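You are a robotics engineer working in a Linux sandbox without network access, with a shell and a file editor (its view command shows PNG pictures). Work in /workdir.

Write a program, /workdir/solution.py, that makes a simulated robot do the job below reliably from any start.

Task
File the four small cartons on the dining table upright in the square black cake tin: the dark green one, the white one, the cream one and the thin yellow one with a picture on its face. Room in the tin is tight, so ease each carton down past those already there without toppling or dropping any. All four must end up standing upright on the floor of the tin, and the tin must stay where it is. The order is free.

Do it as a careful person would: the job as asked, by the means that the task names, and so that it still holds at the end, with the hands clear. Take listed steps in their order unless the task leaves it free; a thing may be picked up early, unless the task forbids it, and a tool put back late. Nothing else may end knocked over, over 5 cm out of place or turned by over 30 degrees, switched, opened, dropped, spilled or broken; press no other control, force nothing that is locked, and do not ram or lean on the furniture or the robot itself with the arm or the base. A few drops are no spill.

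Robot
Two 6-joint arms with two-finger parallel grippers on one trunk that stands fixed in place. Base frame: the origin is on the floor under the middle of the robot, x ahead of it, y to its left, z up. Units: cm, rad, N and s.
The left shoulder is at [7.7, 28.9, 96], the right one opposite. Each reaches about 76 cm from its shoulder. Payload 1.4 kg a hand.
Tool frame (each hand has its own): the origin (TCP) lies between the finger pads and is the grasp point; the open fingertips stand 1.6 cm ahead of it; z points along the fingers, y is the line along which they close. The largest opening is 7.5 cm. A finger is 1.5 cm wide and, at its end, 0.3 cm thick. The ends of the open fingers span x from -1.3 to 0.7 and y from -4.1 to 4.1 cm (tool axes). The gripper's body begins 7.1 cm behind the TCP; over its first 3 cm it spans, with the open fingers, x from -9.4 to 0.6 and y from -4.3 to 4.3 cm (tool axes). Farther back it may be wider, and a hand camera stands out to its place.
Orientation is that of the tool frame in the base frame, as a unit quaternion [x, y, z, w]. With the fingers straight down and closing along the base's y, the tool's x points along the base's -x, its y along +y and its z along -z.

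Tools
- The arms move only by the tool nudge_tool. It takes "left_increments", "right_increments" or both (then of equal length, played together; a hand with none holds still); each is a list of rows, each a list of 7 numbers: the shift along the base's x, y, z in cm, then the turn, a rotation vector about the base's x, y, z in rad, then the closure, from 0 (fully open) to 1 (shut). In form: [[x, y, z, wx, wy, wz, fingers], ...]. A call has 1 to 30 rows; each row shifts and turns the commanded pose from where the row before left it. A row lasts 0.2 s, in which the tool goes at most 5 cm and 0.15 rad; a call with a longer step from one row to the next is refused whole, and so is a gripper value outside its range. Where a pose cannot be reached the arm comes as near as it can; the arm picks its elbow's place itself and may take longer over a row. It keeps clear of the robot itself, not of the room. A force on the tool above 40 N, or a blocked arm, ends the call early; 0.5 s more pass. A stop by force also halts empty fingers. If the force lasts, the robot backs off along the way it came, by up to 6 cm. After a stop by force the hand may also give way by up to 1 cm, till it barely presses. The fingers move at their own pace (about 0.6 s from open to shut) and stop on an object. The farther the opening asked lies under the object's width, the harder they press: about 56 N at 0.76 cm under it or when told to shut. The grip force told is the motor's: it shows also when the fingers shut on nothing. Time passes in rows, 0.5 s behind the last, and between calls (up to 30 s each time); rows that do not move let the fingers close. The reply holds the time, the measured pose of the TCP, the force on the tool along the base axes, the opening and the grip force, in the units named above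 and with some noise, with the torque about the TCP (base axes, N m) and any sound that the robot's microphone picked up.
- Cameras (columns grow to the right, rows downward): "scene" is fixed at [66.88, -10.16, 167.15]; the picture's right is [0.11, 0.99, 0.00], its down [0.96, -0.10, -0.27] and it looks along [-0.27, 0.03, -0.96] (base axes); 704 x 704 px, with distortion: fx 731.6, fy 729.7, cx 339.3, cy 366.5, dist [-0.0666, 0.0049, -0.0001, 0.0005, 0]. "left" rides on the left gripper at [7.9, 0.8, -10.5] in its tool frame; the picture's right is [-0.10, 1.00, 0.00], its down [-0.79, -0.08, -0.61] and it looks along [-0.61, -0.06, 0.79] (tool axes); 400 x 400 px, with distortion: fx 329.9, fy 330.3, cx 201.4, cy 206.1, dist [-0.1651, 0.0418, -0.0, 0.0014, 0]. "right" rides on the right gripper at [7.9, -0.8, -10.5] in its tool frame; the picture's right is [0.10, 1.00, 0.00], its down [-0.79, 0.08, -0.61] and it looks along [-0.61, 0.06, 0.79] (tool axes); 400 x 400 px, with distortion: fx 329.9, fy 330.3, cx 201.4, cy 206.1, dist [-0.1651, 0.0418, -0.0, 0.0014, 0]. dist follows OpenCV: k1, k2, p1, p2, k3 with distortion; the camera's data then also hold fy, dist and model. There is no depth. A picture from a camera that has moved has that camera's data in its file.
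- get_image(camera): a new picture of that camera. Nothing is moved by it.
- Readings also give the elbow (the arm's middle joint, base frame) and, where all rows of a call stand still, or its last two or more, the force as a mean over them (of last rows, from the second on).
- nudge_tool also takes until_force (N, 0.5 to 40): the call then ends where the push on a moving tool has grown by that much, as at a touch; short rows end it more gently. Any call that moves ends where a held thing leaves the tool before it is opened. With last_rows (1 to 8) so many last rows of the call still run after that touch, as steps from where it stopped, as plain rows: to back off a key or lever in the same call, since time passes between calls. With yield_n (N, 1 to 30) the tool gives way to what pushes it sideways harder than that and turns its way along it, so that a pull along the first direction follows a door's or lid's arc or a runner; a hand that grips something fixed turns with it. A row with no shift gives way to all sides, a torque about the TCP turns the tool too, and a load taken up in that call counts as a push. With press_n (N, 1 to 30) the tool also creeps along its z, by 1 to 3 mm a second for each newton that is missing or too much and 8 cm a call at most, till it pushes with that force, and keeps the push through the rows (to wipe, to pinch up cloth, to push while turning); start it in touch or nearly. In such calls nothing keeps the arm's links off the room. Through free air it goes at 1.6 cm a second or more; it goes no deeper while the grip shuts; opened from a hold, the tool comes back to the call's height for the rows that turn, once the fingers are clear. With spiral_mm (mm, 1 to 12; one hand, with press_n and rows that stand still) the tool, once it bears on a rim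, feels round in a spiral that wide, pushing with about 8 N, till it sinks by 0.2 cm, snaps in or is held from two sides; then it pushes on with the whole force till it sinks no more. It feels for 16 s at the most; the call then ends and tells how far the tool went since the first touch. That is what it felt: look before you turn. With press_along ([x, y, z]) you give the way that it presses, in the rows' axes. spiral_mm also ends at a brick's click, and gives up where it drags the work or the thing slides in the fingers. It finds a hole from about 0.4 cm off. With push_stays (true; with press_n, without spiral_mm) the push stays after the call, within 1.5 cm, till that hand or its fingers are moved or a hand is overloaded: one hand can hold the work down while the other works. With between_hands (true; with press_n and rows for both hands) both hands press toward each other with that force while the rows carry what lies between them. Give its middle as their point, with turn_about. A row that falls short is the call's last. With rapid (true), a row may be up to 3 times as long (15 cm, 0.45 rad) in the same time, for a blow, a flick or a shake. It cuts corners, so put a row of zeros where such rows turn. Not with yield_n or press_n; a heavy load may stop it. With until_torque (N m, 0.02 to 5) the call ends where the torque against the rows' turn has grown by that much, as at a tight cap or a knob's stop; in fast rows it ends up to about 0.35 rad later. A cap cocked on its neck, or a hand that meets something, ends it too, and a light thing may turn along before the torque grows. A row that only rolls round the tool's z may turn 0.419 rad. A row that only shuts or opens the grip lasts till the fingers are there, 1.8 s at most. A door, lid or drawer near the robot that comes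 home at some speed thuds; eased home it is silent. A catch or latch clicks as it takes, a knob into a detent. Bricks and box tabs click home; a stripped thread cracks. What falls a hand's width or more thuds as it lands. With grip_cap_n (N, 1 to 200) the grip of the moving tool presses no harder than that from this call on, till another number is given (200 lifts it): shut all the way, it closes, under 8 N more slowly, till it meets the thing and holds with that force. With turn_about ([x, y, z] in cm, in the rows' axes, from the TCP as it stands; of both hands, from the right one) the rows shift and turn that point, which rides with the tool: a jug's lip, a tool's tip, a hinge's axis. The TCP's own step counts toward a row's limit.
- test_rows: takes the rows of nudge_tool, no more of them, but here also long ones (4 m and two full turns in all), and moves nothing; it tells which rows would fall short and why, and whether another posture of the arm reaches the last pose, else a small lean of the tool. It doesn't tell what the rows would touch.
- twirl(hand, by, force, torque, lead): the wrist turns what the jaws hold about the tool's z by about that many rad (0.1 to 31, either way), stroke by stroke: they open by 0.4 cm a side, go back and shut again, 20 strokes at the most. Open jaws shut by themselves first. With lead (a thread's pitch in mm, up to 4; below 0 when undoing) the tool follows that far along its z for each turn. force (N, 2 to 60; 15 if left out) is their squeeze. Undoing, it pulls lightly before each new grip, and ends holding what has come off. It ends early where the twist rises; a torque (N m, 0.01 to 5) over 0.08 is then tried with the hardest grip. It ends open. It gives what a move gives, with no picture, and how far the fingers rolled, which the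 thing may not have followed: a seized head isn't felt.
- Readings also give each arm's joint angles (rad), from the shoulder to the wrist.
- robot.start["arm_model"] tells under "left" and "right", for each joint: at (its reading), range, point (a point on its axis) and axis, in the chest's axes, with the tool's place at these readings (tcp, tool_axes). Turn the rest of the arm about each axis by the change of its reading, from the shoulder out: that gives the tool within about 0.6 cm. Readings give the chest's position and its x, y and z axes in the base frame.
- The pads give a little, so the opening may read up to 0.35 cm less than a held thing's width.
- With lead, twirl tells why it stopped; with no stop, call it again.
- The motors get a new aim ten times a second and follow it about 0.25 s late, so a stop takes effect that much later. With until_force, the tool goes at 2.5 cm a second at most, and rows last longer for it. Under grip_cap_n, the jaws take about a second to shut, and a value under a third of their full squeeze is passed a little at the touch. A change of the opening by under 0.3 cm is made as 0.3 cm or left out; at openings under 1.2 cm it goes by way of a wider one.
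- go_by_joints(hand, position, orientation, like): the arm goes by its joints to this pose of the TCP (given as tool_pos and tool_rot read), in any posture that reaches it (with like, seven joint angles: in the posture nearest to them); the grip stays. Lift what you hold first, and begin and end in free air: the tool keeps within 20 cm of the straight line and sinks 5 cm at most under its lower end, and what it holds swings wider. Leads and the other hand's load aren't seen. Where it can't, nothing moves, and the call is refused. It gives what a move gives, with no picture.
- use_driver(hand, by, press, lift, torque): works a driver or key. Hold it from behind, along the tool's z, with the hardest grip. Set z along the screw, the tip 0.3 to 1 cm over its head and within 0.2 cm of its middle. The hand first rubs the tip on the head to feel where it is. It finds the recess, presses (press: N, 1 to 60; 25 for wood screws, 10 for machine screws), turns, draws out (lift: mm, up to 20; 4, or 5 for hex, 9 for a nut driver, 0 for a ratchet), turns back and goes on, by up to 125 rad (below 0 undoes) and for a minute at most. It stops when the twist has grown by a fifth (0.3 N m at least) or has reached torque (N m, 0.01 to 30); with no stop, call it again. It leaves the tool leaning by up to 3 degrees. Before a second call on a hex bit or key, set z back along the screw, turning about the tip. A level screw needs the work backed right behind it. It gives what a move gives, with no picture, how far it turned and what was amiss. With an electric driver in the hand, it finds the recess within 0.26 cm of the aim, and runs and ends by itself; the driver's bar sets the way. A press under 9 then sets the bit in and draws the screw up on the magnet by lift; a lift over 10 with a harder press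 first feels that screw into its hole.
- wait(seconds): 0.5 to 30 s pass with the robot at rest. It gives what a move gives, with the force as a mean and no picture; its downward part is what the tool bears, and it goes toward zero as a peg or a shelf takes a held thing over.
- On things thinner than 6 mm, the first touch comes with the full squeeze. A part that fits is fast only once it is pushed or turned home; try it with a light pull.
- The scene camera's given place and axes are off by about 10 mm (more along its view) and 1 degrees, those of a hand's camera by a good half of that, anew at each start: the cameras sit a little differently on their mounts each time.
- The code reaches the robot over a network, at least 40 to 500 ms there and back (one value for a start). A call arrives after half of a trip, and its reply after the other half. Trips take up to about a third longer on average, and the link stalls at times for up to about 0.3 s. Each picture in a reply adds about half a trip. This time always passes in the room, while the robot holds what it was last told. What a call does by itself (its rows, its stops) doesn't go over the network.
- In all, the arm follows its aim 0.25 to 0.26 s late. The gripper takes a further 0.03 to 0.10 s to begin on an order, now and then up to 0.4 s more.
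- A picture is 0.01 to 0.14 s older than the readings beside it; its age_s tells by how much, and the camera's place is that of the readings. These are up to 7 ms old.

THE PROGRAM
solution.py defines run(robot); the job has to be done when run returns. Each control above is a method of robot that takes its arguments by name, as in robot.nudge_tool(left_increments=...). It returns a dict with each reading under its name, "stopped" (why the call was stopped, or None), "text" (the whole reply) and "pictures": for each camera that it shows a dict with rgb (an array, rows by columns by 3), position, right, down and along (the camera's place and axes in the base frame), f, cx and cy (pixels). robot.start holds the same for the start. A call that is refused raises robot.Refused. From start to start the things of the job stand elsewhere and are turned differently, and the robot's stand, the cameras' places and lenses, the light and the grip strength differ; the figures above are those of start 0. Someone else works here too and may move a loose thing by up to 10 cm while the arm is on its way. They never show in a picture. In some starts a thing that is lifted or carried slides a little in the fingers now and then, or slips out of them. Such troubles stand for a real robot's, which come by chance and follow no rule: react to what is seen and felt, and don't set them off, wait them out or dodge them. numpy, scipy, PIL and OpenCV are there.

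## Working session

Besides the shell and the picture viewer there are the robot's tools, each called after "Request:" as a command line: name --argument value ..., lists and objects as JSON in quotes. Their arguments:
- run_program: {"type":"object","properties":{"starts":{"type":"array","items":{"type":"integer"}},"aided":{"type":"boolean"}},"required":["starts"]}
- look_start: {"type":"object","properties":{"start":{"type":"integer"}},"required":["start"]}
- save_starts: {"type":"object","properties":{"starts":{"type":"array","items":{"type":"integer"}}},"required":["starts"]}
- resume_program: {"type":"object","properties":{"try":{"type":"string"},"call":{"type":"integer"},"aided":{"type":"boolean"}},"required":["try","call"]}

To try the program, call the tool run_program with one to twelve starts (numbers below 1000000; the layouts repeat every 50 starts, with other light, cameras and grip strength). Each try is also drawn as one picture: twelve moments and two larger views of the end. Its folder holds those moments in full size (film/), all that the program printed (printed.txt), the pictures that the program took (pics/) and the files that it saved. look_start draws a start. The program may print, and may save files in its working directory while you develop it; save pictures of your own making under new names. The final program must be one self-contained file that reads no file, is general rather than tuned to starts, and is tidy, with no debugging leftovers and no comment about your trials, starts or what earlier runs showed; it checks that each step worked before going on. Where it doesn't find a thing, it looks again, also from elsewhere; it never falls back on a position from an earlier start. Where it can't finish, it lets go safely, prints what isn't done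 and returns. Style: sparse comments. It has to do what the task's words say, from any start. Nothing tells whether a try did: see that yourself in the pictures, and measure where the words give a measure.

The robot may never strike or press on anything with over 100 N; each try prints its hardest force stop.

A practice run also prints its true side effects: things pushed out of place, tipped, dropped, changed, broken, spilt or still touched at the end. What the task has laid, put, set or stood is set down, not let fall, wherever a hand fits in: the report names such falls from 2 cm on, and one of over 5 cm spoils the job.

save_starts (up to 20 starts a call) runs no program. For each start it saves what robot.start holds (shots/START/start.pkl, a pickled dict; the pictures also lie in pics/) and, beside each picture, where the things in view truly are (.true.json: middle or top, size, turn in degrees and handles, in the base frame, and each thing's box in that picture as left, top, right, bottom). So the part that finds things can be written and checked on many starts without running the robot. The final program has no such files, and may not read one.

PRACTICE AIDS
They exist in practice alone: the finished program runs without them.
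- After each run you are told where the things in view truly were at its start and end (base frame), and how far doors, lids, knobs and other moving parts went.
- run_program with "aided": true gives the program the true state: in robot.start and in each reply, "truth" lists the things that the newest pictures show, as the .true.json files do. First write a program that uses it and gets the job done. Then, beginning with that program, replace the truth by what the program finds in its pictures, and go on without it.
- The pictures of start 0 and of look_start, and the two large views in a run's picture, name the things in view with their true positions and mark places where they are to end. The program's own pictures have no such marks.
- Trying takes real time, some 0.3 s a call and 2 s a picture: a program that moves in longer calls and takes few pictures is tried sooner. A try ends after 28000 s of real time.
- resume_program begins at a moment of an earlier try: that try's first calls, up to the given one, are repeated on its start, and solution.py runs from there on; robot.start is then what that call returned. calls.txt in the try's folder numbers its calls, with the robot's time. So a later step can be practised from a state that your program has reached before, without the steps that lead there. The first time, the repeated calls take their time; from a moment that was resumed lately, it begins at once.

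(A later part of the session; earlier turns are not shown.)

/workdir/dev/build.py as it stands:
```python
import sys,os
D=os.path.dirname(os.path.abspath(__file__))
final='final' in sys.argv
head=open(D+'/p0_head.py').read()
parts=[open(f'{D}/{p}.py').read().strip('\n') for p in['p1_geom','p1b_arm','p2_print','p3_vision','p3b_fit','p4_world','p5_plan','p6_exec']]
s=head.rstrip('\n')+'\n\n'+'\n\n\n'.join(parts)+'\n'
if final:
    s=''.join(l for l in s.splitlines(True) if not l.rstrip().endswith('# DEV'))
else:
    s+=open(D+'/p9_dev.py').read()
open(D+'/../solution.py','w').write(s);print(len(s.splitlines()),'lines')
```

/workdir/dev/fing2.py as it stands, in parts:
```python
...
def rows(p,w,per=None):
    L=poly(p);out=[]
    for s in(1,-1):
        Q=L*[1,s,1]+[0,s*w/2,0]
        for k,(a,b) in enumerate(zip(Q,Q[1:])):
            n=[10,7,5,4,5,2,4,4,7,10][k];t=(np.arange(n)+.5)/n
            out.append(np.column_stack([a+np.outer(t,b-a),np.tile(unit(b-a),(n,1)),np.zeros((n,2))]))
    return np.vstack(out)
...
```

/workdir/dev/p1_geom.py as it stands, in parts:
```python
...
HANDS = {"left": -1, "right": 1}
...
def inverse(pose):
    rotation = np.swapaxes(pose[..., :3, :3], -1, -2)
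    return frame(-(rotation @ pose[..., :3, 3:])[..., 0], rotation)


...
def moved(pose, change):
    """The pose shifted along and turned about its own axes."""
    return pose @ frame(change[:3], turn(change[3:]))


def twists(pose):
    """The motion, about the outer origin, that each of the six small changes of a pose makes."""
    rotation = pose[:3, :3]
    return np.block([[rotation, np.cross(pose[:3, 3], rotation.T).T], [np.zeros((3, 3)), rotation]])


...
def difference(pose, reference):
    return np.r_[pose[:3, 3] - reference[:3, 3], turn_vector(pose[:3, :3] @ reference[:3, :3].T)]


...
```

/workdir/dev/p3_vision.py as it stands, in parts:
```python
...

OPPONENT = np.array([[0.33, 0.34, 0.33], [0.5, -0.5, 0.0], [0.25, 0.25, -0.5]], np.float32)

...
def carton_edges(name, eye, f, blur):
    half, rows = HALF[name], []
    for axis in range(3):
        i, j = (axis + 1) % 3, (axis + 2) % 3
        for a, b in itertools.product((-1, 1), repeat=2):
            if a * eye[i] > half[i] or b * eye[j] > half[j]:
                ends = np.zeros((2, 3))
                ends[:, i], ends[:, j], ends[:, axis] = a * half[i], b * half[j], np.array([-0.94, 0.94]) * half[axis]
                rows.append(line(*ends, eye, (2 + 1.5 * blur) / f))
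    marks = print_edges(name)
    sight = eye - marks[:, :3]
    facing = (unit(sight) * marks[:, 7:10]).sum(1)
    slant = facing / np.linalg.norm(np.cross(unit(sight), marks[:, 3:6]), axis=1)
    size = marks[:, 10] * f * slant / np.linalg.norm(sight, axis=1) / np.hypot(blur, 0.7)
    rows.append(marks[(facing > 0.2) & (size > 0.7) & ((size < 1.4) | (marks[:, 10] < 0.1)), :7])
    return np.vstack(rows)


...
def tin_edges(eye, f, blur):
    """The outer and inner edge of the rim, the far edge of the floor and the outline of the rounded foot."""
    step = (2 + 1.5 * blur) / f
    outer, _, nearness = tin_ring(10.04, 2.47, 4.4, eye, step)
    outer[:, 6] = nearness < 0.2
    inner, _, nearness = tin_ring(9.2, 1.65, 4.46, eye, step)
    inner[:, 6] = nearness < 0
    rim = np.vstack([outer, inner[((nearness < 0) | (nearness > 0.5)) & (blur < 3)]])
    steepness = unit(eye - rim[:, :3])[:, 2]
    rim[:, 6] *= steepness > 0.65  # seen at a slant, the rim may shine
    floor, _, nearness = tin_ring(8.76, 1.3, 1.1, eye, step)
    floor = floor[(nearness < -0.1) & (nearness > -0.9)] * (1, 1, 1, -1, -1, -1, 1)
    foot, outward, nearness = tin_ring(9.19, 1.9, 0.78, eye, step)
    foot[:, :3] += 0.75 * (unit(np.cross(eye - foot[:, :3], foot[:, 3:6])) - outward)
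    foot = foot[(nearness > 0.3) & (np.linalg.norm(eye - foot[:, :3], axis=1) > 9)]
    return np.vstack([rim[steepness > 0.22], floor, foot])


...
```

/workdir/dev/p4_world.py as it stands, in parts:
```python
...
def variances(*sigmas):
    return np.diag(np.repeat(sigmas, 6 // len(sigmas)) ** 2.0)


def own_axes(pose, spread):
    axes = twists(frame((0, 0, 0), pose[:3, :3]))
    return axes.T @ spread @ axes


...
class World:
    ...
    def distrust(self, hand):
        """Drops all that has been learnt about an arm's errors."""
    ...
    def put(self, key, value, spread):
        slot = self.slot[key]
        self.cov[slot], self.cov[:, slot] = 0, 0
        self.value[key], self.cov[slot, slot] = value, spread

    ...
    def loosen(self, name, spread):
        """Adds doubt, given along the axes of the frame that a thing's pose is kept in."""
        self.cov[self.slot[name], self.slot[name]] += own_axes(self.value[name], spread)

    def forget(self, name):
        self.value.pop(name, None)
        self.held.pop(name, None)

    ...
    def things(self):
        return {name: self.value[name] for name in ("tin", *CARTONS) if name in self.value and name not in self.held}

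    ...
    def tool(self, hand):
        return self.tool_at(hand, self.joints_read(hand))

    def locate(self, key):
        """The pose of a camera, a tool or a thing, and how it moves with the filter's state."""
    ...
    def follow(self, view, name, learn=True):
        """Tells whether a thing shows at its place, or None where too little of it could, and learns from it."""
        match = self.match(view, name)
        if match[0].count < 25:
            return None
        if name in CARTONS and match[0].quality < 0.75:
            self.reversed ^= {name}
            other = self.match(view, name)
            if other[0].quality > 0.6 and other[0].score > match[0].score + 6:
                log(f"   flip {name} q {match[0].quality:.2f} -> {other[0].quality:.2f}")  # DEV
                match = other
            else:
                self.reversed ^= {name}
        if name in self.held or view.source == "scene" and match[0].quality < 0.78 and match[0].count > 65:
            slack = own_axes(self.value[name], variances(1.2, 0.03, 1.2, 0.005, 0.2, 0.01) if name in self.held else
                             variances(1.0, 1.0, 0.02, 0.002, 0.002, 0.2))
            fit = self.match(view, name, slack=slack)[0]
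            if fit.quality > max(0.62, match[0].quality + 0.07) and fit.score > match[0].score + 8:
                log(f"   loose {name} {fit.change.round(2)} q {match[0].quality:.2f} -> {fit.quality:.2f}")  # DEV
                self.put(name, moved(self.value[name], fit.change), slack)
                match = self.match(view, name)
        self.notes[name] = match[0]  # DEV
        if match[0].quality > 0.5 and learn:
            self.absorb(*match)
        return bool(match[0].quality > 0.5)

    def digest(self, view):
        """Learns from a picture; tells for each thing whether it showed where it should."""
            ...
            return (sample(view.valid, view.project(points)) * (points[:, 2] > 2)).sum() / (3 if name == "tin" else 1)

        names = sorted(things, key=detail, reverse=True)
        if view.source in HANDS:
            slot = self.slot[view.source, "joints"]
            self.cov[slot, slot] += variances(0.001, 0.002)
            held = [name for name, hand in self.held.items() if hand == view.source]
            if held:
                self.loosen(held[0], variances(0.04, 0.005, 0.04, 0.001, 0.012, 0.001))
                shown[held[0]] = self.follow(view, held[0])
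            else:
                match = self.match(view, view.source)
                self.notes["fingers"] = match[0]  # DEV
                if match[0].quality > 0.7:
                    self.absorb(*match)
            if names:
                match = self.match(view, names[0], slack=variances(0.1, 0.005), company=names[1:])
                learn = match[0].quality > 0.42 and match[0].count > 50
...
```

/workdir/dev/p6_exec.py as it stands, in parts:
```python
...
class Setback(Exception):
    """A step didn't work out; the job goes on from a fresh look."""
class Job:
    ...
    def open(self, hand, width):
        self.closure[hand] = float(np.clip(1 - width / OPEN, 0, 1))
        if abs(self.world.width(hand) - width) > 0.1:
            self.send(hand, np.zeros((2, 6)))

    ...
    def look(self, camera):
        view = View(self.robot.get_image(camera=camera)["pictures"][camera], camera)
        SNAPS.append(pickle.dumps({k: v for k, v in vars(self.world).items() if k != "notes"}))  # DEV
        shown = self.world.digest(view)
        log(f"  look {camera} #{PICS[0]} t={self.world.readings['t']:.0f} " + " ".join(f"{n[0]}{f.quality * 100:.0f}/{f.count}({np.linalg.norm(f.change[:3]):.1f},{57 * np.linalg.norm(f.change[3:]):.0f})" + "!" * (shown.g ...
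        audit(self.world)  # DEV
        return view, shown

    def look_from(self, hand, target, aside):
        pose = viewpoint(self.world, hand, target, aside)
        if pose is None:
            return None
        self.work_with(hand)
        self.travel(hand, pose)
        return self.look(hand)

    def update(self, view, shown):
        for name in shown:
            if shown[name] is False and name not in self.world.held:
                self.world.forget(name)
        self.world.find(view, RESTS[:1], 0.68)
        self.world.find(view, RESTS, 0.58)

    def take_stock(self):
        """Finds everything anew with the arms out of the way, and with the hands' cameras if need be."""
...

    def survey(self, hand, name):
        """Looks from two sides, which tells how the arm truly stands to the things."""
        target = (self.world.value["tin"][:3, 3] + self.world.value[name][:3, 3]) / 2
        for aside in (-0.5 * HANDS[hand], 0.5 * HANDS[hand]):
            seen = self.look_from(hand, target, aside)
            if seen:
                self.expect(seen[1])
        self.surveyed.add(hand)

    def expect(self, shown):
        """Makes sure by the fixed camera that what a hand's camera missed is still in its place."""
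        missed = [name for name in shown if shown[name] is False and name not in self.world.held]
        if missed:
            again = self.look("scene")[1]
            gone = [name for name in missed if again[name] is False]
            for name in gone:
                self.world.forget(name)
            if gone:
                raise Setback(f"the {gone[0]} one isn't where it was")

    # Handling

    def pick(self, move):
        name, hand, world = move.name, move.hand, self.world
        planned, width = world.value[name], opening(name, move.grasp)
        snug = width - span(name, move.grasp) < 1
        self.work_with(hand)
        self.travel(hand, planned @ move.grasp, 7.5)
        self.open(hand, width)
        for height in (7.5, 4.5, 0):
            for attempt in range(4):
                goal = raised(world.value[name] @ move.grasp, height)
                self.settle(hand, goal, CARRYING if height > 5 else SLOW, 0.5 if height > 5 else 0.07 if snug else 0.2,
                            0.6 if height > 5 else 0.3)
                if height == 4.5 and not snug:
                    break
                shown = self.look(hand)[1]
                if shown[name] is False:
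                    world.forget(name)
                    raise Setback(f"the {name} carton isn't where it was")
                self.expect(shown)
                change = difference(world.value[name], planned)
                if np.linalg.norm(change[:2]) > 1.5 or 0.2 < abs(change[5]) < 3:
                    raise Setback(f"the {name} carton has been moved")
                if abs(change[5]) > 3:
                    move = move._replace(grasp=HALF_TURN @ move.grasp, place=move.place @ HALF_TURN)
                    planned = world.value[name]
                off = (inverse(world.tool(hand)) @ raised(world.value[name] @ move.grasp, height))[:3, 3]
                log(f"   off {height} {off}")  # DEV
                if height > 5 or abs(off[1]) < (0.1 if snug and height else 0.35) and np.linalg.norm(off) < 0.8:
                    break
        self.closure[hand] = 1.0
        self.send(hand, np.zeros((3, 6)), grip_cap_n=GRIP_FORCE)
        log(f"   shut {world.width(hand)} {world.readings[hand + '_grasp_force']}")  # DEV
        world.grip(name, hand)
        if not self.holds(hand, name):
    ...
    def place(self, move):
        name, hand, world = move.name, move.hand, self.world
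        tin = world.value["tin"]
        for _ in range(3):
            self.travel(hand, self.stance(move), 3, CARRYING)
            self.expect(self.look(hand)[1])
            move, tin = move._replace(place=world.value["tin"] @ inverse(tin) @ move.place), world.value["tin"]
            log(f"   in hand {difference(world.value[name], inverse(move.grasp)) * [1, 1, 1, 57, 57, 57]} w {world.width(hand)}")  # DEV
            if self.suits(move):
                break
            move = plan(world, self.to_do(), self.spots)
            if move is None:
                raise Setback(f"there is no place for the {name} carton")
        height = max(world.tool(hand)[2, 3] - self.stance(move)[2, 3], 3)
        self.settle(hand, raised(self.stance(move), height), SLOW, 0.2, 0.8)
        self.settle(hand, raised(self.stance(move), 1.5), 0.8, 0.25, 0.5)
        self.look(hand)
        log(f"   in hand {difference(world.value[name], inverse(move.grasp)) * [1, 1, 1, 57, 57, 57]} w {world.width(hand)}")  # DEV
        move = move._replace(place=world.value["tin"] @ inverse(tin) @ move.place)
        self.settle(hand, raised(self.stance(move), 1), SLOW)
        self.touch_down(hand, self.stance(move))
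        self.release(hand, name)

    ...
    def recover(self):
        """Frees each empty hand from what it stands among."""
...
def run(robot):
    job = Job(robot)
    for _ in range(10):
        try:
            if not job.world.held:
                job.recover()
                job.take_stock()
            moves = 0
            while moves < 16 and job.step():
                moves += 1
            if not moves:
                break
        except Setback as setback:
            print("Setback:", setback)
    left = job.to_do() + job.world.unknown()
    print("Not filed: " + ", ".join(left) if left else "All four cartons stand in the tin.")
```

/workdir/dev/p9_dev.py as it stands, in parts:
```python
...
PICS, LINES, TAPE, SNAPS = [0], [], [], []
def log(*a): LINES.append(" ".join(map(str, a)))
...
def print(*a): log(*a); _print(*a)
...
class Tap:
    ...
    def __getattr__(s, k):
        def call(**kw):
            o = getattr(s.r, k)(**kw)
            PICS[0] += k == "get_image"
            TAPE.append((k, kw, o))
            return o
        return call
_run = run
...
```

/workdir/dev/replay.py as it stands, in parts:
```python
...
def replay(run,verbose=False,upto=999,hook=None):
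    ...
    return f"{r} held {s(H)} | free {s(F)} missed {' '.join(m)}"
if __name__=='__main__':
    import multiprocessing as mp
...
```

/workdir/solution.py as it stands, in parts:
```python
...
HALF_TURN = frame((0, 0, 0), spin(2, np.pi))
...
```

View /workdir/view/a.png

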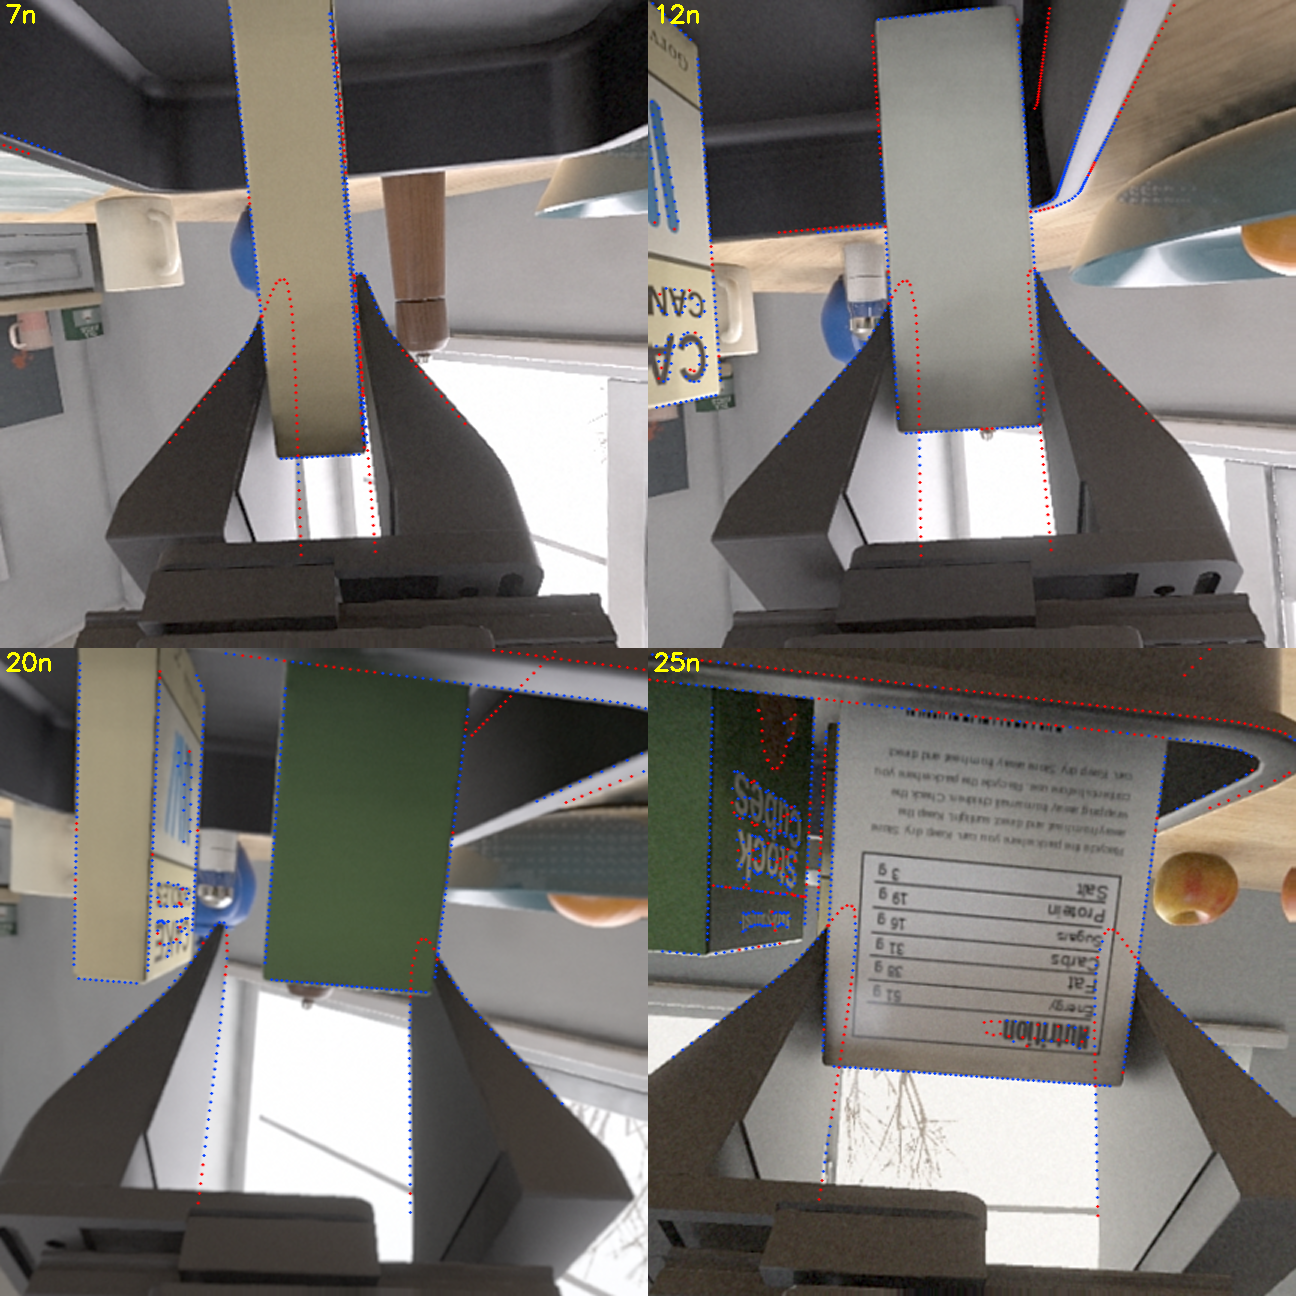

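```bash
cd /workdir/dev; export OMP_NUM_THREADS=1 OPENBLAS_NUM_THREADS=1; python3 - <<'E'
s=open('p3_vision.py').read()
s=s.replace('''    floor = floor[(nearness < -0.1) & (nearness > -0.9)] * (1, 1, 1, -1, -1, -1, 1)
''','''    floor = floor[(nearness < -0.1) & (nearness > -0.9) & (eye[2] > 15)] * (1, 1, 1, -1, -1, -1, 1)
''').replace('''    foot = foot[(nearness > 0.3) & (np.linalg.norm(eye - foot[:, :3], axis=1) > 9)]
    return np.vstack([rim[steepness > 0.22], floor, foot])
''','''    rows = np.vstack([rim[steepness > 0.22], floor, foot[nearness > 0.3]])
    return rows[np.linalg.norm(eye - rows[:, :3], axis=1) > 9]
''')
open('p3_vision.py','w').write(s)
s=open('p4_world.py').read()
a=s.index('        if name in self.held or view.source == "scene" and');b=s.index("        self.notes[name] = match[0]  # DEV\n        if match[0].quality > 0.5")
s=s[:a]+'''        slacks = []
        if name in self.held:
            slacks = [self.slippage(name, 0.1, 0.15)] + [self.slippage(name, 1.0, 0.4)] * bool(match[0].quality < 0.6)
        elif view.source == "scene" and match[0].quality < 0.78 and match[0].count > 65:
            slacks = [own_axes(self.value[name], variances(1.0, 1.0, 0.02, 0.002, 0.002, 0.2))]
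        for slack in slacks:
            fit = self.match(view, name, slack=slack)[0]
            if fit.quality > max(0.62, match[0].quality + 0.06) and fit.score > match[0].score + 8:
                log(f"   loose {name} {fit.change.round(2)} q {match[0].quality:.2f} -> {fit.quality:.2f}")  # DEV
                self.put(name, moved(self.value[name], fit.change), slack)
                match = self.match(view, name)
'''+s[b:]
s=s.replace('''    def forget(self''','''    def slippage(self, name, sideways, swing):
        """How a held carton may have slid down or sideways between the pads and swung about them."""
        down = self.tool(self.held[name])[2, :3] * (1, 0, 1)
        spread = variances(sideways, 0.02, sideways, 0.002, swing, 0.002)
        spread[:3, :3] += np.outer(down, down)
        motion = twists(inverse(self.value[name]))
        return motion @ spread @ motion.T

    def forget(self''')
s=s.replace('''                self.loosen(held[0], variances(0.04, 0.005, 0.04, 0.001, 0.012, 0.001))
''','''                self.cov[self.slot[held[0]], self.slot[held[0]]] += self.slippage(held[0], 0.3, 0.15) / 100
''')
open('p4_world.py','w').write(s)
E
time python3 replay.py 007_start{51,53,58,66,73,61} | grep -v -E "found"
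```

```text
007_start51 held xy rms 0.16 max 0.26@11 z 0.14 yaw 1 | free xy rms 0.17 max 0.38@13 z 0.06 yaw 1 missed 
007_start53 held xy rms 0.13 max 0.23@18 z 0.22 yaw 1 | free xy rms 0.11 max 0.17@1 z 0.06 yaw 1 missed 
007_start58 held xy rms 0.20 max 0.38@24 z 0.24 yaw 1 | free xy rms 0.14 max 0.40@26 z 0.06 yaw 1 missed 25t 26w
007_start66 held xy rms 0.19 max 0.34@25 z 0.10 yaw 1 | free xy rms 0.12 max 0.22@1 z 0.05 yaw 2 missed 23w
007_start73 held xy rms 0.36 max 0.69@8 z 0.63 yaw 0 | free xy rms 0.15 max 0.36@24 z 0.06 yaw 1 missed 
007_start61 held - | free xy rms 0.19 max 0.24@6 z 0.06 yaw 1 missed 11t 14t 26t 32t 33y
   loose yellow [-0.3  -0.    0.19  0.    0.07 -0.  ] q 0.70 -> 0.76
   loose white [-0.37 -0.05  0.24 -0.    0.07 -0.  ] q 0.69 -> 0.88
   loose green [-0.23 -0.    0.18 -0.    0.04 -0.  ] q 0.67 -> 0.74
   loose white [ 0.47 -0.09 -0.    0.   -0.   -0.  ] q 0.44 -> 0.83
real	0m48.381s
user	1m23.521s
sys	0m0.728s
```

```bash
cd /workdir/dev; export OMP_NUM_THREADS=1 OPENBLAS_NUM_THREADS=1; python3 replay.py 007_start73 | grep -v found | cut -c1-200 | sed -n '2,14p'; python3 show.py 007_start73 4n 5n 6n 7n | grep -v -E "found|loose"
```

```text
1 scene  | 
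2 right f84/126(0.0,0) a80/669(0.6,4) w81/297(0.0,0) t76/228(0.1,0) g84/148(0.0,1) | 
3 right f86/126(0.0,0) a78/439(0.3,0) w76/188(0.1,0) t79/177(0.1,0) y84/69(0.0,0) | 
4 right f77/132(0.0,0) a89/71(0.5,1) y90/68(0.1,0) | 
5 right f77/131(0.0,0) a82/220(0.3,1) y86/175(0.1,0) w64/43(0.1,0) | 
6 right f75/131(0.0,0) a87/202(0.1,0) y88/188(0.0,0) | 
7 right y76/191(0.3,1) a0/0(0.0,0) | y[0.3 0.1 0.4 0.2]
   loose yellow [-0.3  -0.    0.19  0.    0.07 -0.  ] q 0.70 -> 0.76
8 right y77/153(0.1,1) a0/0(0.0,0) | y[0.6 0.2 0.6 0.3]
9 right f69/130(0.0,0) a85/109(0.6,0) y90/103(0.1,0) | 
10 right f88/130(0.0,0) a74/408(0.7,1) c74/146(0.1,0) g79/106(0.1,0) y76/98(0.2,0) t65/67(0.0,0) | 
11 right f86/131(0.0,0) a86/482(0.0,0) c83/181(0.0,0) g94/198(0.0,0) y68/66(0.1,0) t96/35(0.0,0) | 
12 right g78/196(0.1,1) a0/1(0.0,0) | g[0.  0.4 0.1 0.4]
```

View /workdir/view/a.png

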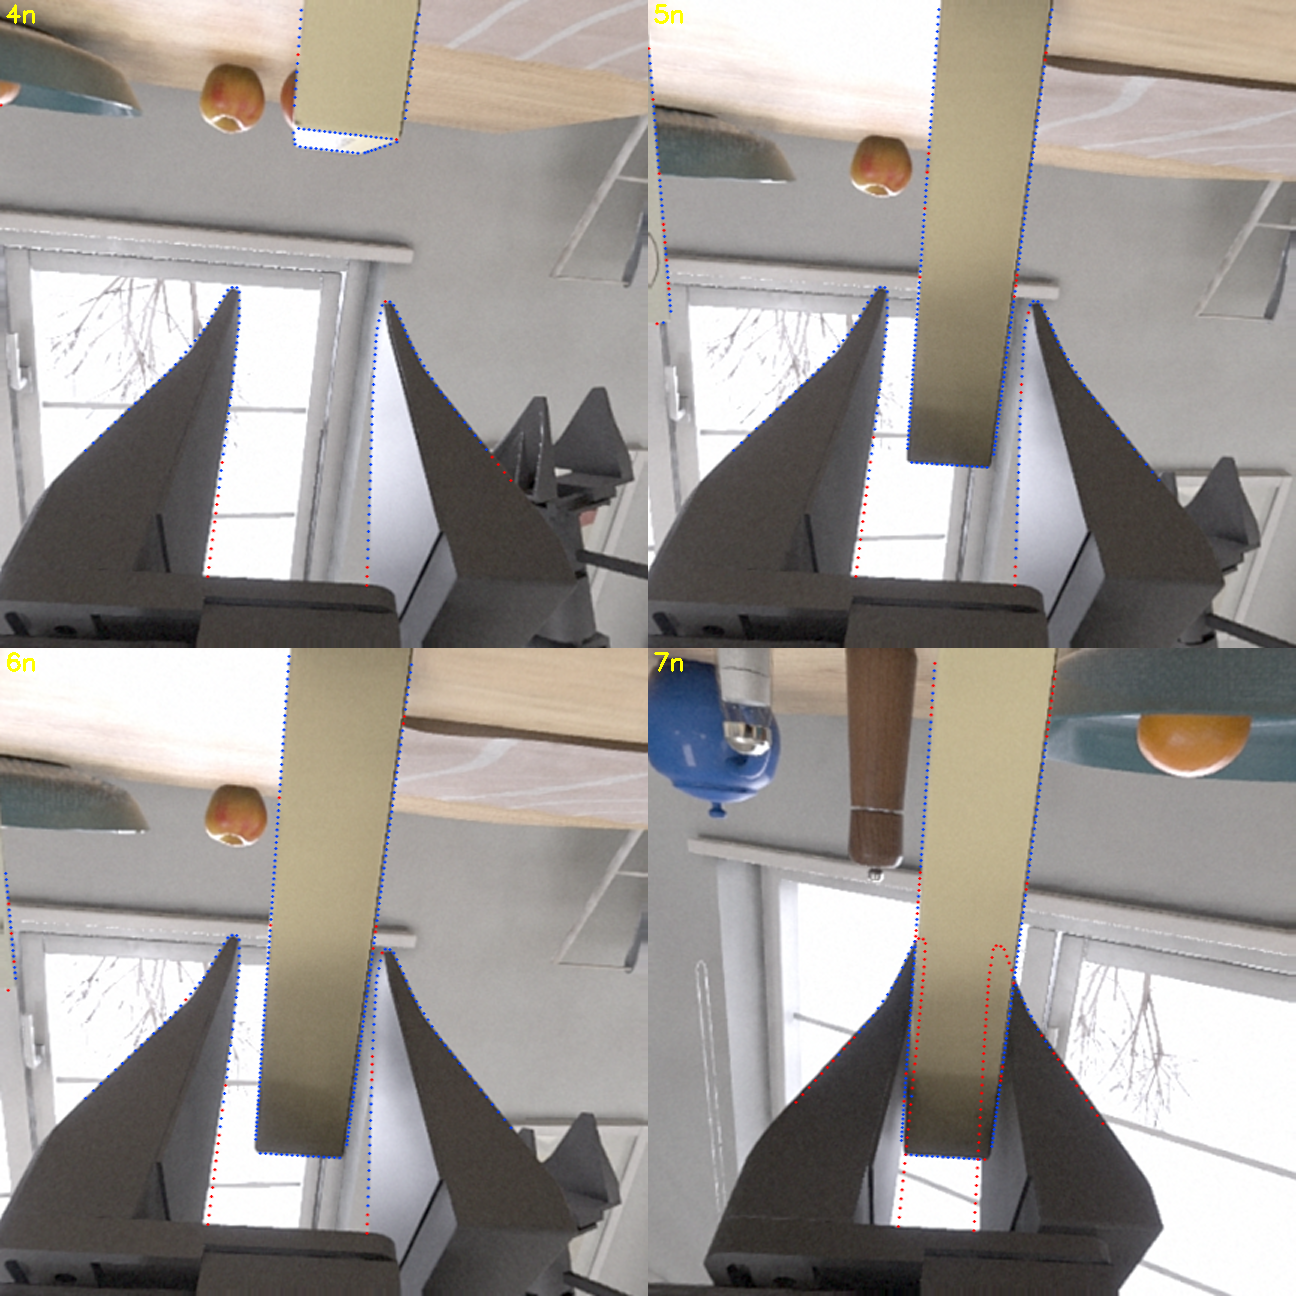

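```bash
cd /workdir/dev; export OMP_NUM_THREADS=1 OPENBLAS_NUM_THREADS=1; sed -i 's/    half, rows = HALF\[name\], \[\]/    half, rows = HALF[name] - ROUNDING, []/' p3_vision.py; sed -i 's/^OPPONENT = /ROUNDING = 0.0\nOPPONENT = /' p3_vision.py; cat > t_par.py <<'E'
import boot,replay,sys,multiprocessing as mp
from boot import *
boot.log=lambda *a:None
RUNS=sys.argv[2:] or ['007_start'+s for s in '51 53 58 66 73'.split()]
def one(a):
    vars(boot).update(a[1]);W,H,F,m=replay.replay(a[0]);return H,F,m
if __name__=='__main__':
  for opt in eval(sys.argv[1]):
    with mp.Pool(2) as p: X=p.map(one,[(r,opt) for r in RUNS],1)
    H=np.vstack([x[0] for x in X]);F=np.vstack([x[1] for x in X])
    print(opt,'held mean',H[:,:4].mean(0),'rms',np.sqrt((H[:,:4]**2).mean(0)),'max',np.abs(H[:,:4]).max(0),'free rms',np.sqrt((F[:,:4]**2).mean(0)),'max',np.abs(F[:,:4]).max(0),'missed',sum(len(x[2]) for x in X),flush=True)
E
python3 t_par.py "[dict(ROUNDING=r) for r in (0,.02,.04,.06)]"
```

```text
{'ROUNDING': 0} held mean [ 0.12  0.01  0.08 -0.26] rms [0.17 0.15 0.16 0.5 ] max [0.64 0.38 0.63 1.13] free rms [0.11 0.09 0.03 0.49] max [0.35 0.36 0.06 2.18] missed 3
{'ROUNDING': 0.02} held mean [ 0.07  0.01  0.07 -0.27] rms [0.15 0.12 0.16 0.48] max [0.57 0.41 0.62 1.04] free rms [0.1  0.08 0.03 0.49] max [0.27 0.28 0.08 2.41] missed 3
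{'ROUNDING': 0.04} held mean [ 0.01  0.01  0.06 -0.27] rms [0.17 0.15 0.17 0.45] max [0.54 0.46 0.64 1.02] free rms [0.1  0.09 0.03 0.53] max [0.31 0.29 0.09 2.52] missed 4
{'ROUNDING': 0.06} held mean [-0.01  0.01  0.08 -0.33] rms [0.18 0.13 0.19 0.49] max [0.46 0.49 0.74 1.1 ] free rms [0.12 0.1  0.04 0.54] max [0.47 0.31 0.11 2.69] missed 3
```

```bash
cd /workdir/dev; export OMP_NUM_THREADS=1 OPENBLAS_NUM_THREADS=1; sed -i 's/^ROUNDING = 0.0$//; s/HALF\[name\] - ROUNDING, \[\]/HALF[name] - 0.025, []  # the edges are rounded/' p3_vision.py; python3 - <<'E'
s=open('/workdir/dev/p3_vision.py').read().replace("\n\n\nOPPONENT","\n\nOPPONENT");open('/workdir/dev/p3_vision.py','w').write(s)
E
cat > t_stress.py <<'E'
import boot,replay,sys,copy,multiprocessing as mp
from boot import *
boot.log=lambda *a:None
def one(run):
    cases=[];count={'left':0,'right':0};rng=np.random.default_rng(1);out=[]
    def hook(k,W,v):
        if v.source in HANDS and count[v.source]<2: count[v.source]+=1;cases.append((k,copy.deepcopy(W),v))
    replay.replay(run,hook=hook,upto=22)
    for k,W,v in cases:
        W.digest(v);h=v.source;ref=inverse(W.locate(v.key)[0])@W.value['tin'];bad=[];q0=W.notes['all'].quality
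        for t in range(8):
            X=copy.deepcopy(W);X.distrust(h);idx=np.r_[X.slot[h,'joints'],X.slot[h,'base']]
            d=rng.multivariate_normal(np.zeros(12),X.cov[np.ix_(idx,idx)])*float(sys.argv[1])
            X.value[h,'joints']=W.value[h,'joints']+d[:6];X.value[h,'base']=moved(W.value[h,'base'],d[6:])
            e0=np.linalg.norm((inverse(X.locate(v.key)[0])@X.value['tin'])[:3,3]-ref[:3,3])
            X.digest(v);e=np.linalg.norm((inverse(X.locate(v.key)[0])@X.value['tin'])[:3,3]-ref[:3,3])
            if e>.4: bad.append(f"{e0:.1f}>{e:.1f}q{X.notes['all'].quality*100:.0f}")
        out.append(f"{k}q{q0*100:.0f}{bad or ''}")
    return run+' '+' '.join(out)
if __name__=='__main__':
    with mp.Pool(2) as p:
        for s in p.imap(one,sys.argv[2:]): print(s,flush=True)
E
time python3 t_stress.py 1.0 006_start50 007_start{51,53,58,66,73,61}
```

```text
006_start50 2q78 3q70 14q74 15q80
007_start51 2q76 3q73 14q78 15q77
007_start53 2q79 3q81 14q77 15q78
007_start58 2q84 3q72 9q76 10q84
007_start66 2q79 3q77 4q80 5q77
007_start73 2q80 3q78
007_start61 2q68 4q81
real	1m10.917s
user	2m9.261s
sys	0m1.098s
```

```bash
cd /workdir/dev; export OMP_NUM_THREADS=1 OPENBLAS_NUM_THREADS=1; python3 - <<'E'
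s=open('p6_exec.py').read()
a=s.index("    def survey(");b=s.index("    # Handling")
s=s[:a]+'''    def survey(self, hand, name):
        """Looks from two sides, which tells how the arm truly stands to the things."""
        self.world.distrust(hand)
        target = (self.world.value["tin"][:3, 3] + self.world.value[name][:3, 3]) / 2
        for aside in (-0.5 * HANDS[hand], 0.5 * HANDS[hand]):
            seen = self.look_from(hand, target, aside)
            if seen and True not in seen[1].values():
                raise Setback(f"the {hand} camera doesn't see things where they should be")
        self.surveyed.add(hand)

    def watch(self):
        """Makes sure by the fixed camera that the things in its sight are still in their places."""
        gone = [name for name, shown in self.look("scene")[1].items() if shown is False]
        for name in gone:
            self.world.forget(name)
        if gone:
            raise Setback(f"the {gone[0]} one isn't where it was")

'''+s[b:]
s=s.replace('''                shown = self.look(hand)[1]
                if shown[name] is False:
                    world.forget(name)
                    raise Setback(f"the {name} carton isn't where it was")
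                self.expect(shown)
                change = difference(world.value[name], planned)
                if np.linalg.norm(change[:2]) > 1.5 or 0.2 < abs(change[5]) < 3:
                    raise Setback(f"the {name} carton has been moved")
                if abs(change[5]) > 3:
                    move = move._replace(grasp=HALF_TURN @ move.grasp, place=move.place @ HALF_TURN)
                    planned = world.value[name]
''','''                if height > 5:
                    self.watch()
                if self.look(hand)[1][name] is False:
                    raise Setback(f"the {name} carton isn't where it was")
                change = difference(world.value[name], planned)
                if np.linalg.norm(change[:2]) > 1.5 or abs(change[5]) > 0.2:
                    raise Setback(f"the {name} carton has been moved")
''')
s=s.replace('''            self.expect(self.look(hand)[1])
''','''            self.watch()
            self.look(hand)
''')
s=s.replace('''            if not job.world.held:
                job.recover()
                job.take_stock()
''','''            if not job.world.held:
                job.recover()
                job.take_stock()
                job.surveyed.clear()
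            else:
                job.update(*job.look("scene"))
''')
open('p6_exec.py','w').write(s)
s=open('p9_dev.py').read()
s=s.replace('''            TAPE.append((k, kw, o))
''','''            TAPE.append((k, kw, o))
            if "sound" in o.get("text", "") or "heard" in o.get("text", ""): log("   SOUND", len(TAPE), [l for l in o["text"].splitlines() if "sound" in l or "heard" in l])
''')
open('p9_dev.py','w').write(s)
E
python3 build.py
```

```text
1372 lines
```

Request:
run_program --starts '[61,52,54,55,56,57,59,60,62,63,64,65]' --aided true

```text
start 61: the program ran to its end; ended at 574 s after 207 calls; force stops 0; side effects: none; picture: runs/010_start61/film.png
truly, at the start (base frame, cm): box of stock cubes middle [58.5, -14.8, 80.5], turned 102.0 degrees; cake tin1 top [49.9, 11.2, 76.4], turned -39.0 degrees; box of bay leaves middle [45.6, -6.2, 81.0], turned 141.0 degrees; box of dried yeast middle [65.4, -12.5, 80.7], turned 137.0 degrees; box of cake candles middle [39.8, 2.1, 81.0], turned -24.0 degrees; napkin middle [27.9, 28.3, 76.1], its own corners [[49.3, 30.9, 76.2], [27.1, 48.3, 76.4], [8.7, 26.3, 76.1], [30.7, 8.9, 76.1]], 100% lying open; square cake tin middle [49.9, 11.2, 78.2], turned -39.0 degrees; left dining table drawer middle [47.2, 27.1, 64.4], slid to 0.0 (shut 0.0, open 60.5)
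truly, at the end (base frame, cm): box of stock cubes middle [51.2, 6.3, 80.9], turned 141.0 degrees; cake tin1 top [49.9, 11.2, 76.4], turned -39.0 degrees; box of bay leaves middle [56.5, 11.6, 81.4], turned 142.0 degrees; box of dried yeast middle [49.9, 16.8, 81.1], turned 141.0 degrees; box of cake candles middle [39.8, 2.1, 81.0], turned -24.0 degrees; square cake tin middle [49.9, 11.2, 78.2], turned -39.0 degrees; napkin middle [27.9, 28.3, 76.1], its own corners [[49.3, 30.9, 76.2], [27.1, 48.3, 76.4], [8.7, 26.3, 76.1], [30.7, 8.9, 76.1]], 100% lying open; left dining table drawer middle [47.2, 27.1, 64.4], slid to 0.0 (shut 0.0, open 60.5)
truly, parts that move: left dining table drawer slides from 0 (shut) to 605 (open) mm: 0 at the start, 0 to 0 on the way, 0 at the end; right dining table drawer slides from 0 (shut) to 605 (open) mm: 0 at the start, 0 to 0 on the way, 0 at the end
Setback: the green one isn't where it was
Setback: the green one isn't where it was
Setback: the green one isn't where it was
Setback: the green one isn't where it was
Setback: the green one isn't where it was
Setback: the green one isn't where it was
Setback: the green one isn't where it was
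Setback: the green one isn't where it was
Setback: the green one isn't where it was
Setback: the green one isn't where it was
Not filed: yellow, green

start 52: the simulator could not run this start; take another

start 54: the program ran to its end; ended at 336 s after 130 calls; force stops 0; side effects: none; picture: runs/010_start54/film.png
truly, at the start (base frame, cm): box of stock cubes middle [47.3, -11.8, 80.5], turned -143.0 degrees; cake tin1 top [57.6, 6.3, 76.4], turned 10.0 degrees; box of bay leaves middle [42.7, -2.4, 81.0], turned -47.0 degrees; box of dried yeast middle [57.6, -20.6, 80.7], turned -69.0 degrees; box of cake candles middle [35.8, 14.7, 81.0], turned 78.0 degrees; napkin middle [24.4, 31.8, 76.1], its own corners [[45.8, 34.4, 76.2], [23.6, 51.8, 76.4], [5.2, 29.8, 76.1], [27.2, 12.4, 76.1]], 100% lying open; square cake tin middle [57.6, 6.3, 78.2], turned 10.0 degrees; apple middle [53.9, 43.9, 79.1], turned 135.0 degrees
truly, at the end (base frame, cm): box of stock cubes middle [58.7, 2.9, 80.9], turned -170.0 degrees; cake tin1 top [57.6, 6.3, 76.4], turned 10.0 degrees; box of bay leaves middle [61.7, 10.9, 81.4], turned 10.0 degrees; box of dried yeast middle [52.8, 1.4, 81.1], turned -79.0 degrees; box of cake candles middle [52.5, 9.7, 81.4], turned -170.0 degrees; napkin middle [24.4, 31.8, 76.1], its own corners [[45.8, 34.4, 76.2], [23.6, 51.8, 76.4], [5.2, 29.8, 76.1], [27.2, 12.4, 76.1]], 100% lying open; apple middle [53.9, 43.9, 79.1], turned 135.0 degrees; apple middle [64.5, 42.9, 79.2], turned 136.0 degrees
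truly, parts that move: right dining table drawer slides from 0 (shut) to 605 (open) mm: 0 at the start, 0 to 0 on the way, 0 at the end
All four cartons stand in the tin.

start 55: the program did not end by itself; ended at 72 s after 24 calls; force stops 0; side effects: none; picture: runs/010_start55/film.png
truly, at the start (base frame, cm): box of stock cubes middle [59.8, -14.6, 80.5], turned -162.0 degrees; cake tin1 top [54.9, 16.5, 76.4], turned 21.0 degrees; box of bay leaves middle [40.9, 2.8, 81.0], turned -116.0 degrees; box of dried yeast middle [47.0, -8.3, 80.7], turned 137.0 degrees; box of cake candles middle [33.5, 7.1, 81.0], turned 31.0 degrees; napkin middle [27.9, 35.3, 76.1], its own corners [[49.3, 38.0, 76.2], [27.1, 55.4, 76.4], [8.7, 33.4, 76.1], [30.7, 16.0, 76.1]], 100% lying open; square cake tin middle [54.9, 16.5, 78.2], turned 21.0 degrees; left dining table drawer middle [47.2, 34.2, 64.4], slid to 0.0 (shut 0.0, open 60.5)
truly, at the end (base frame, cm): box of stock cubes middle [59.8, -14.6, 80.5], turned -162.0 degrees; cake tin1 top [54.9, 16.5, 76.4], turned 21.0 degrees; box of bay leaves middle [40.9, 2.8, 81.0], turned -116.0 degrees; box of dried yeast middle [47.0, -8.3, 80.7], turned 137.0 degrees; box of cake candles middle [33.5, 7.1, 81.0], turned 31.0 degrees; square cake tin middle [54.9, 16.5, 78.2], turned 21.0 degrees; napkin middle [27.9, 35.3, 76.1], its own corners [[49.3, 38.0, 76.2], [27.1, 55.4, 76.4], [8.7, 33.4, 76.1], [30.7, 16.0, 76.1]], 100% lying open; left dining table drawer middle [47.2, 34.2, 64.4], slid to 0.0 (shut 0.0, open 60.5)
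truly, parts that move: left dining table drawer slides from 0 (shut) to 605 (open) mm: 0 at the start, 0 to 0 on the way, 0 at the end
Setback: the white one isn't where it was

start 56: the program ran to its end; ended at 351 s after 122 calls; force stops 0; side effects: none; picture: runs/010_start56/film.png
truly, at the start (base frame, cm): box of stock cubes middle [56.0, -15.6, 80.5], turned 138.0 degrees; cake tin1 top [68.5, -2.6, 76.4], turned -65.0 degrees; box of bay leaves middle [39.0, -4.4, 81.0], turned -120.0 degrees; box of dried yeast middle [64.4, -23.3, 80.7], turned -128.0 degrees; box of cake candles middle [38.5, 7.5, 81.0], turned 91.0 degrees; napkin middle [27.9, 28.3, 76.1], its own corners [[49.3, 30.9, 76.2], [27.1, 48.3, 76.4], [8.7, 26.3, 76.1], [30.7, 8.9, 76.1]], 100% lying open; left dining table drawer middle [47.2, 27.1, 64.4], slid to 0.0 (shut 0.0, open 60.5); square cake tin middle [68.5, -2.6, 78.2], turned -65.0 degrees; apple middle [57.4, 40.4, 79.1], turned 135.0 degrees
truly, at the end (base frame, cm): box of stock cubes middle [71.1, -7.9, 80.9], turned -155.0 degrees; box of bay leaves middle [64.7, -4.5, 81.4], turned -155.0 degrees; box of dried yeast middle [62.7, 1.3, 81.1], turned -155.0 degrees; box of cake candles middle [68.9, 2.4, 81.4], turned 116.0 degrees; napkin middle [27.9, 28.3, 76.1], its own corners [[49.3, 30.9, 76.2], [27.1, 48.3, 76.4], [8.7, 26.3, 76.1], [30.7, 8.9, 76.1]], 100% lying open; apple middle [57.4, 40.4, 79.1], turned 135.0 degrees
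truly, parts that move: left dining table drawer slides from 0 (shut) to 605 (open) mm: 0 at the start, 0 to 0 on the way, 0 at the end; right dining table drawer slides from 0 (shut) to 605 (open) mm: 0 at the start, 0 to 0 on the way, 0 at the end
All four cartons stand in the tin.

start 57: the program ran to its end; ended at 369 s after 143 calls; force stops 0; side effects: none; picture: runs/010_start57/film.png
truly, at the start (base frame, cm): box of stock cubes middle [53.7, -5.7, 80.5], turned -68.0 degrees; cake tin1 top [58.3, 14.8, 76.4], turned 23.0 degrees; box of bay leaves middle [43.1, -5.2, 81.0], turned 144.0 degrees; box of dried yeast middle [65.2, -13.2, 80.7], turned 46.0 degrees; box of cake candles middle [35.7, 5.3, 81.0], turned 26.0 degrees; napkin middle [31.5, 31.8, 76.1], its own corners [[52.8, 34.4, 76.2], [30.6, 51.8, 76.4], [12.2, 29.8, 76.1], [34.2, 12.4, 76.1]], 100% lying open; square cake tin middle [58.3, 14.8, 78.2], turned 23.0 degrees
truly, at the end (base frame, cm): box of stock cubes middle [60.9, 19.7, 80.9], turned 23.0 degrees; box of bay leaves middle [64.2, 12.8, 81.4], turned -158.0 degrees; box of dried yeast middle [56.1, 9.8, 81.1], turned 23.0 degrees; box of cake candles middle [52.7, 17.2, 81.4], turned 23.0 degrees; napkin middle [31.5, 31.8, 76.1], its own corners [[52.8, 34.4, 76.2], [30.6, 51.8, 76.4], [12.2, 29.8, 76.1], [34.2, 12.4, 76.1]], 100% lying open; apple middle [60.9, 43.9, 79.1], turned 135.0 degrees
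truly, parts that move: left dining table drawer slides from 0 (shut) to 605 (open) mm: 0 at the start, 0 to 0 on the way, 0 at the end; right dining table drawer slides from 0 (shut) to 605 (open) mm: 0 at the start, 0 to 0 on the way, 0 at the end
Setback: the cream one isn't where it was
Setback: the cream one isn't where it was
All four cartons stand in the tin.

start 59: the simulator could not run this start; take another

start 60: the program ran to its end; ended at 361 s after 125 calls; force stops 0; side effects: none; picture: runs/010_start60/film.png
truly, at the start (base frame, cm): box of stock cubes middle [45.6, -13.5, 80.5], turned 59.0 degrees; cake tin1 top [56.9, 7.2, 76.4], turned 85.0 degrees; box of bay leaves middle [41.7, -5.5, 81.0], turned 17.0 degrees; box of dried yeast middle [62.9, -20.6, 80.7], turned -20.0 degrees; box of cake candles middle [31.2, 0.9, 81.0], turned 134.0 degrees; napkin middle [27.9, 28.3, 76.1], its own corners [[49.3, 30.9, 76.2], [27.1, 48.3, 76.4], [8.7, 26.3, 76.1], [30.7, 8.9, 76.1]], 100% lying open; square cake tin middle [56.9, 7.2, 78.2], turned 85.0 degrees; left dining table drawer middle [47.2, 27.1, 64.4], slid to 0.0 (shut 0.0, open 60.5)
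truly, at the end (base frame, cm): box of stock cubes middle [53.1, 11.6, 80.9], turned -5.0 degrees; cake tin1 top [56.9, 7.2, 76.4], turned 85.0 degrees; box of bay leaves middle [61.5, 3.2, 81.4], turned -5.0 degrees; box of dried yeast middle [52.7, 3.8, 81.1], turned -5.0 degrees; box of cake candles middle [62.3, 11.3, 81.4], turned 175.0 degrees; napkin middle [27.9, 28.3, 76.1], its own corners [[49.3, 30.9, 76.2], [27.1, 48.3, 76.4], [8.7, 26.3, 76.1], [30.7, 8.9, 76.1]], 100% lying open
truly, parts that move: left dining table drawer slides from 0 (shut) to 605 (open) mm: 0 at the start, 0 to 0 on the way, 0 at the end; right dining table drawer slides from 0 (shut) to 605 (open) mm: 0 at the start, 0 to 0 on the way, 0 at the end
All four cartons stand in the tin.

start 62: the simulator could not run this start; take another

start 63: the program ran to its end; ended at 321 s after 118 calls; force stops 0; side effects: none; picture: runs/010_start63/film.png
truly, at the start (base frame, cm): box of stock cubes middle [59.6, -11.4, 80.5], turned 162.0 degrees; cake tin1 top [51.5, 6.9, 76.4], turned 140.0 degrees; box of bay leaves middle [35.9, -4.2, 81.0], turned -83.0 degrees; box of dried yeast middle [53.0, -19.1, 80.7], turned -86.0 degrees; box of cake candles middle [36.1, 17.0, 81.0], turned 81.0 degrees; napkin middle [24.4, 31.8, 76.1], its own corners [[45.8, 34.4, 76.2], [23.6, 51.8, 76.4], [5.2, 29.8, 76.1], [27.2, 12.4, 76.1]], 100% lying open; square cake tin middle [51.5, 6.9, 78.2], turned 140.0 degrees; left dining table drawer middle [43.7, 30.7, 64.4], slid to 0.0 (shut 0.0, open 60.5); apple middle [53.9, 43.9, 79.1], turned 135.0 degrees
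truly, at the end (base frame, cm): box of stock cubes middle [52.0, 1.4, 80.9], turned -129.0 degrees; cake tin1 top [51.5, 6.9, 76.4], turned 140.0 degrees; box of bay leaves middle [51.0, 12.5, 81.4], turned -39.0 degrees; box of dried yeast middle [46.2, 6.7, 81.1], turned -129.0 degrees; box of cake candles middle [57.8, 7.2, 81.4], turned 141.0 degrees; napkin middle [24.4, 31.8, 76.1], its own corners [[45.8, 34.4, 76.2], [23.6, 51.8, 76.4], [5.2, 29.8, 76.1], [27.2, 12.4, 76.1]], 100% lying open; apple middle [53.9, 43.9, 79.1], turned 135.0 degrees; apple middle [64.5, 42.9, 79.2], turned 136.0 degrees; left dining table drawer middle [43.7, 30.7, 64.4], slid to 0.0 (shut 0.0, open 60.5)
truly, parts that move: left dining table drawer slides from 0 (shut) to 605 (open) mm: 0 at the start, 0 to 0 on the way, 0 at the end; right dining table drawer slides from 0 (shut) to 605 (open) mm: 0 at the start, 0 to 0 on the way, 0 at the end
All four cartons stand in the tin.

start 64: the simulator could not run this start; take another

start 65: the simulator could not run this start; take another
```

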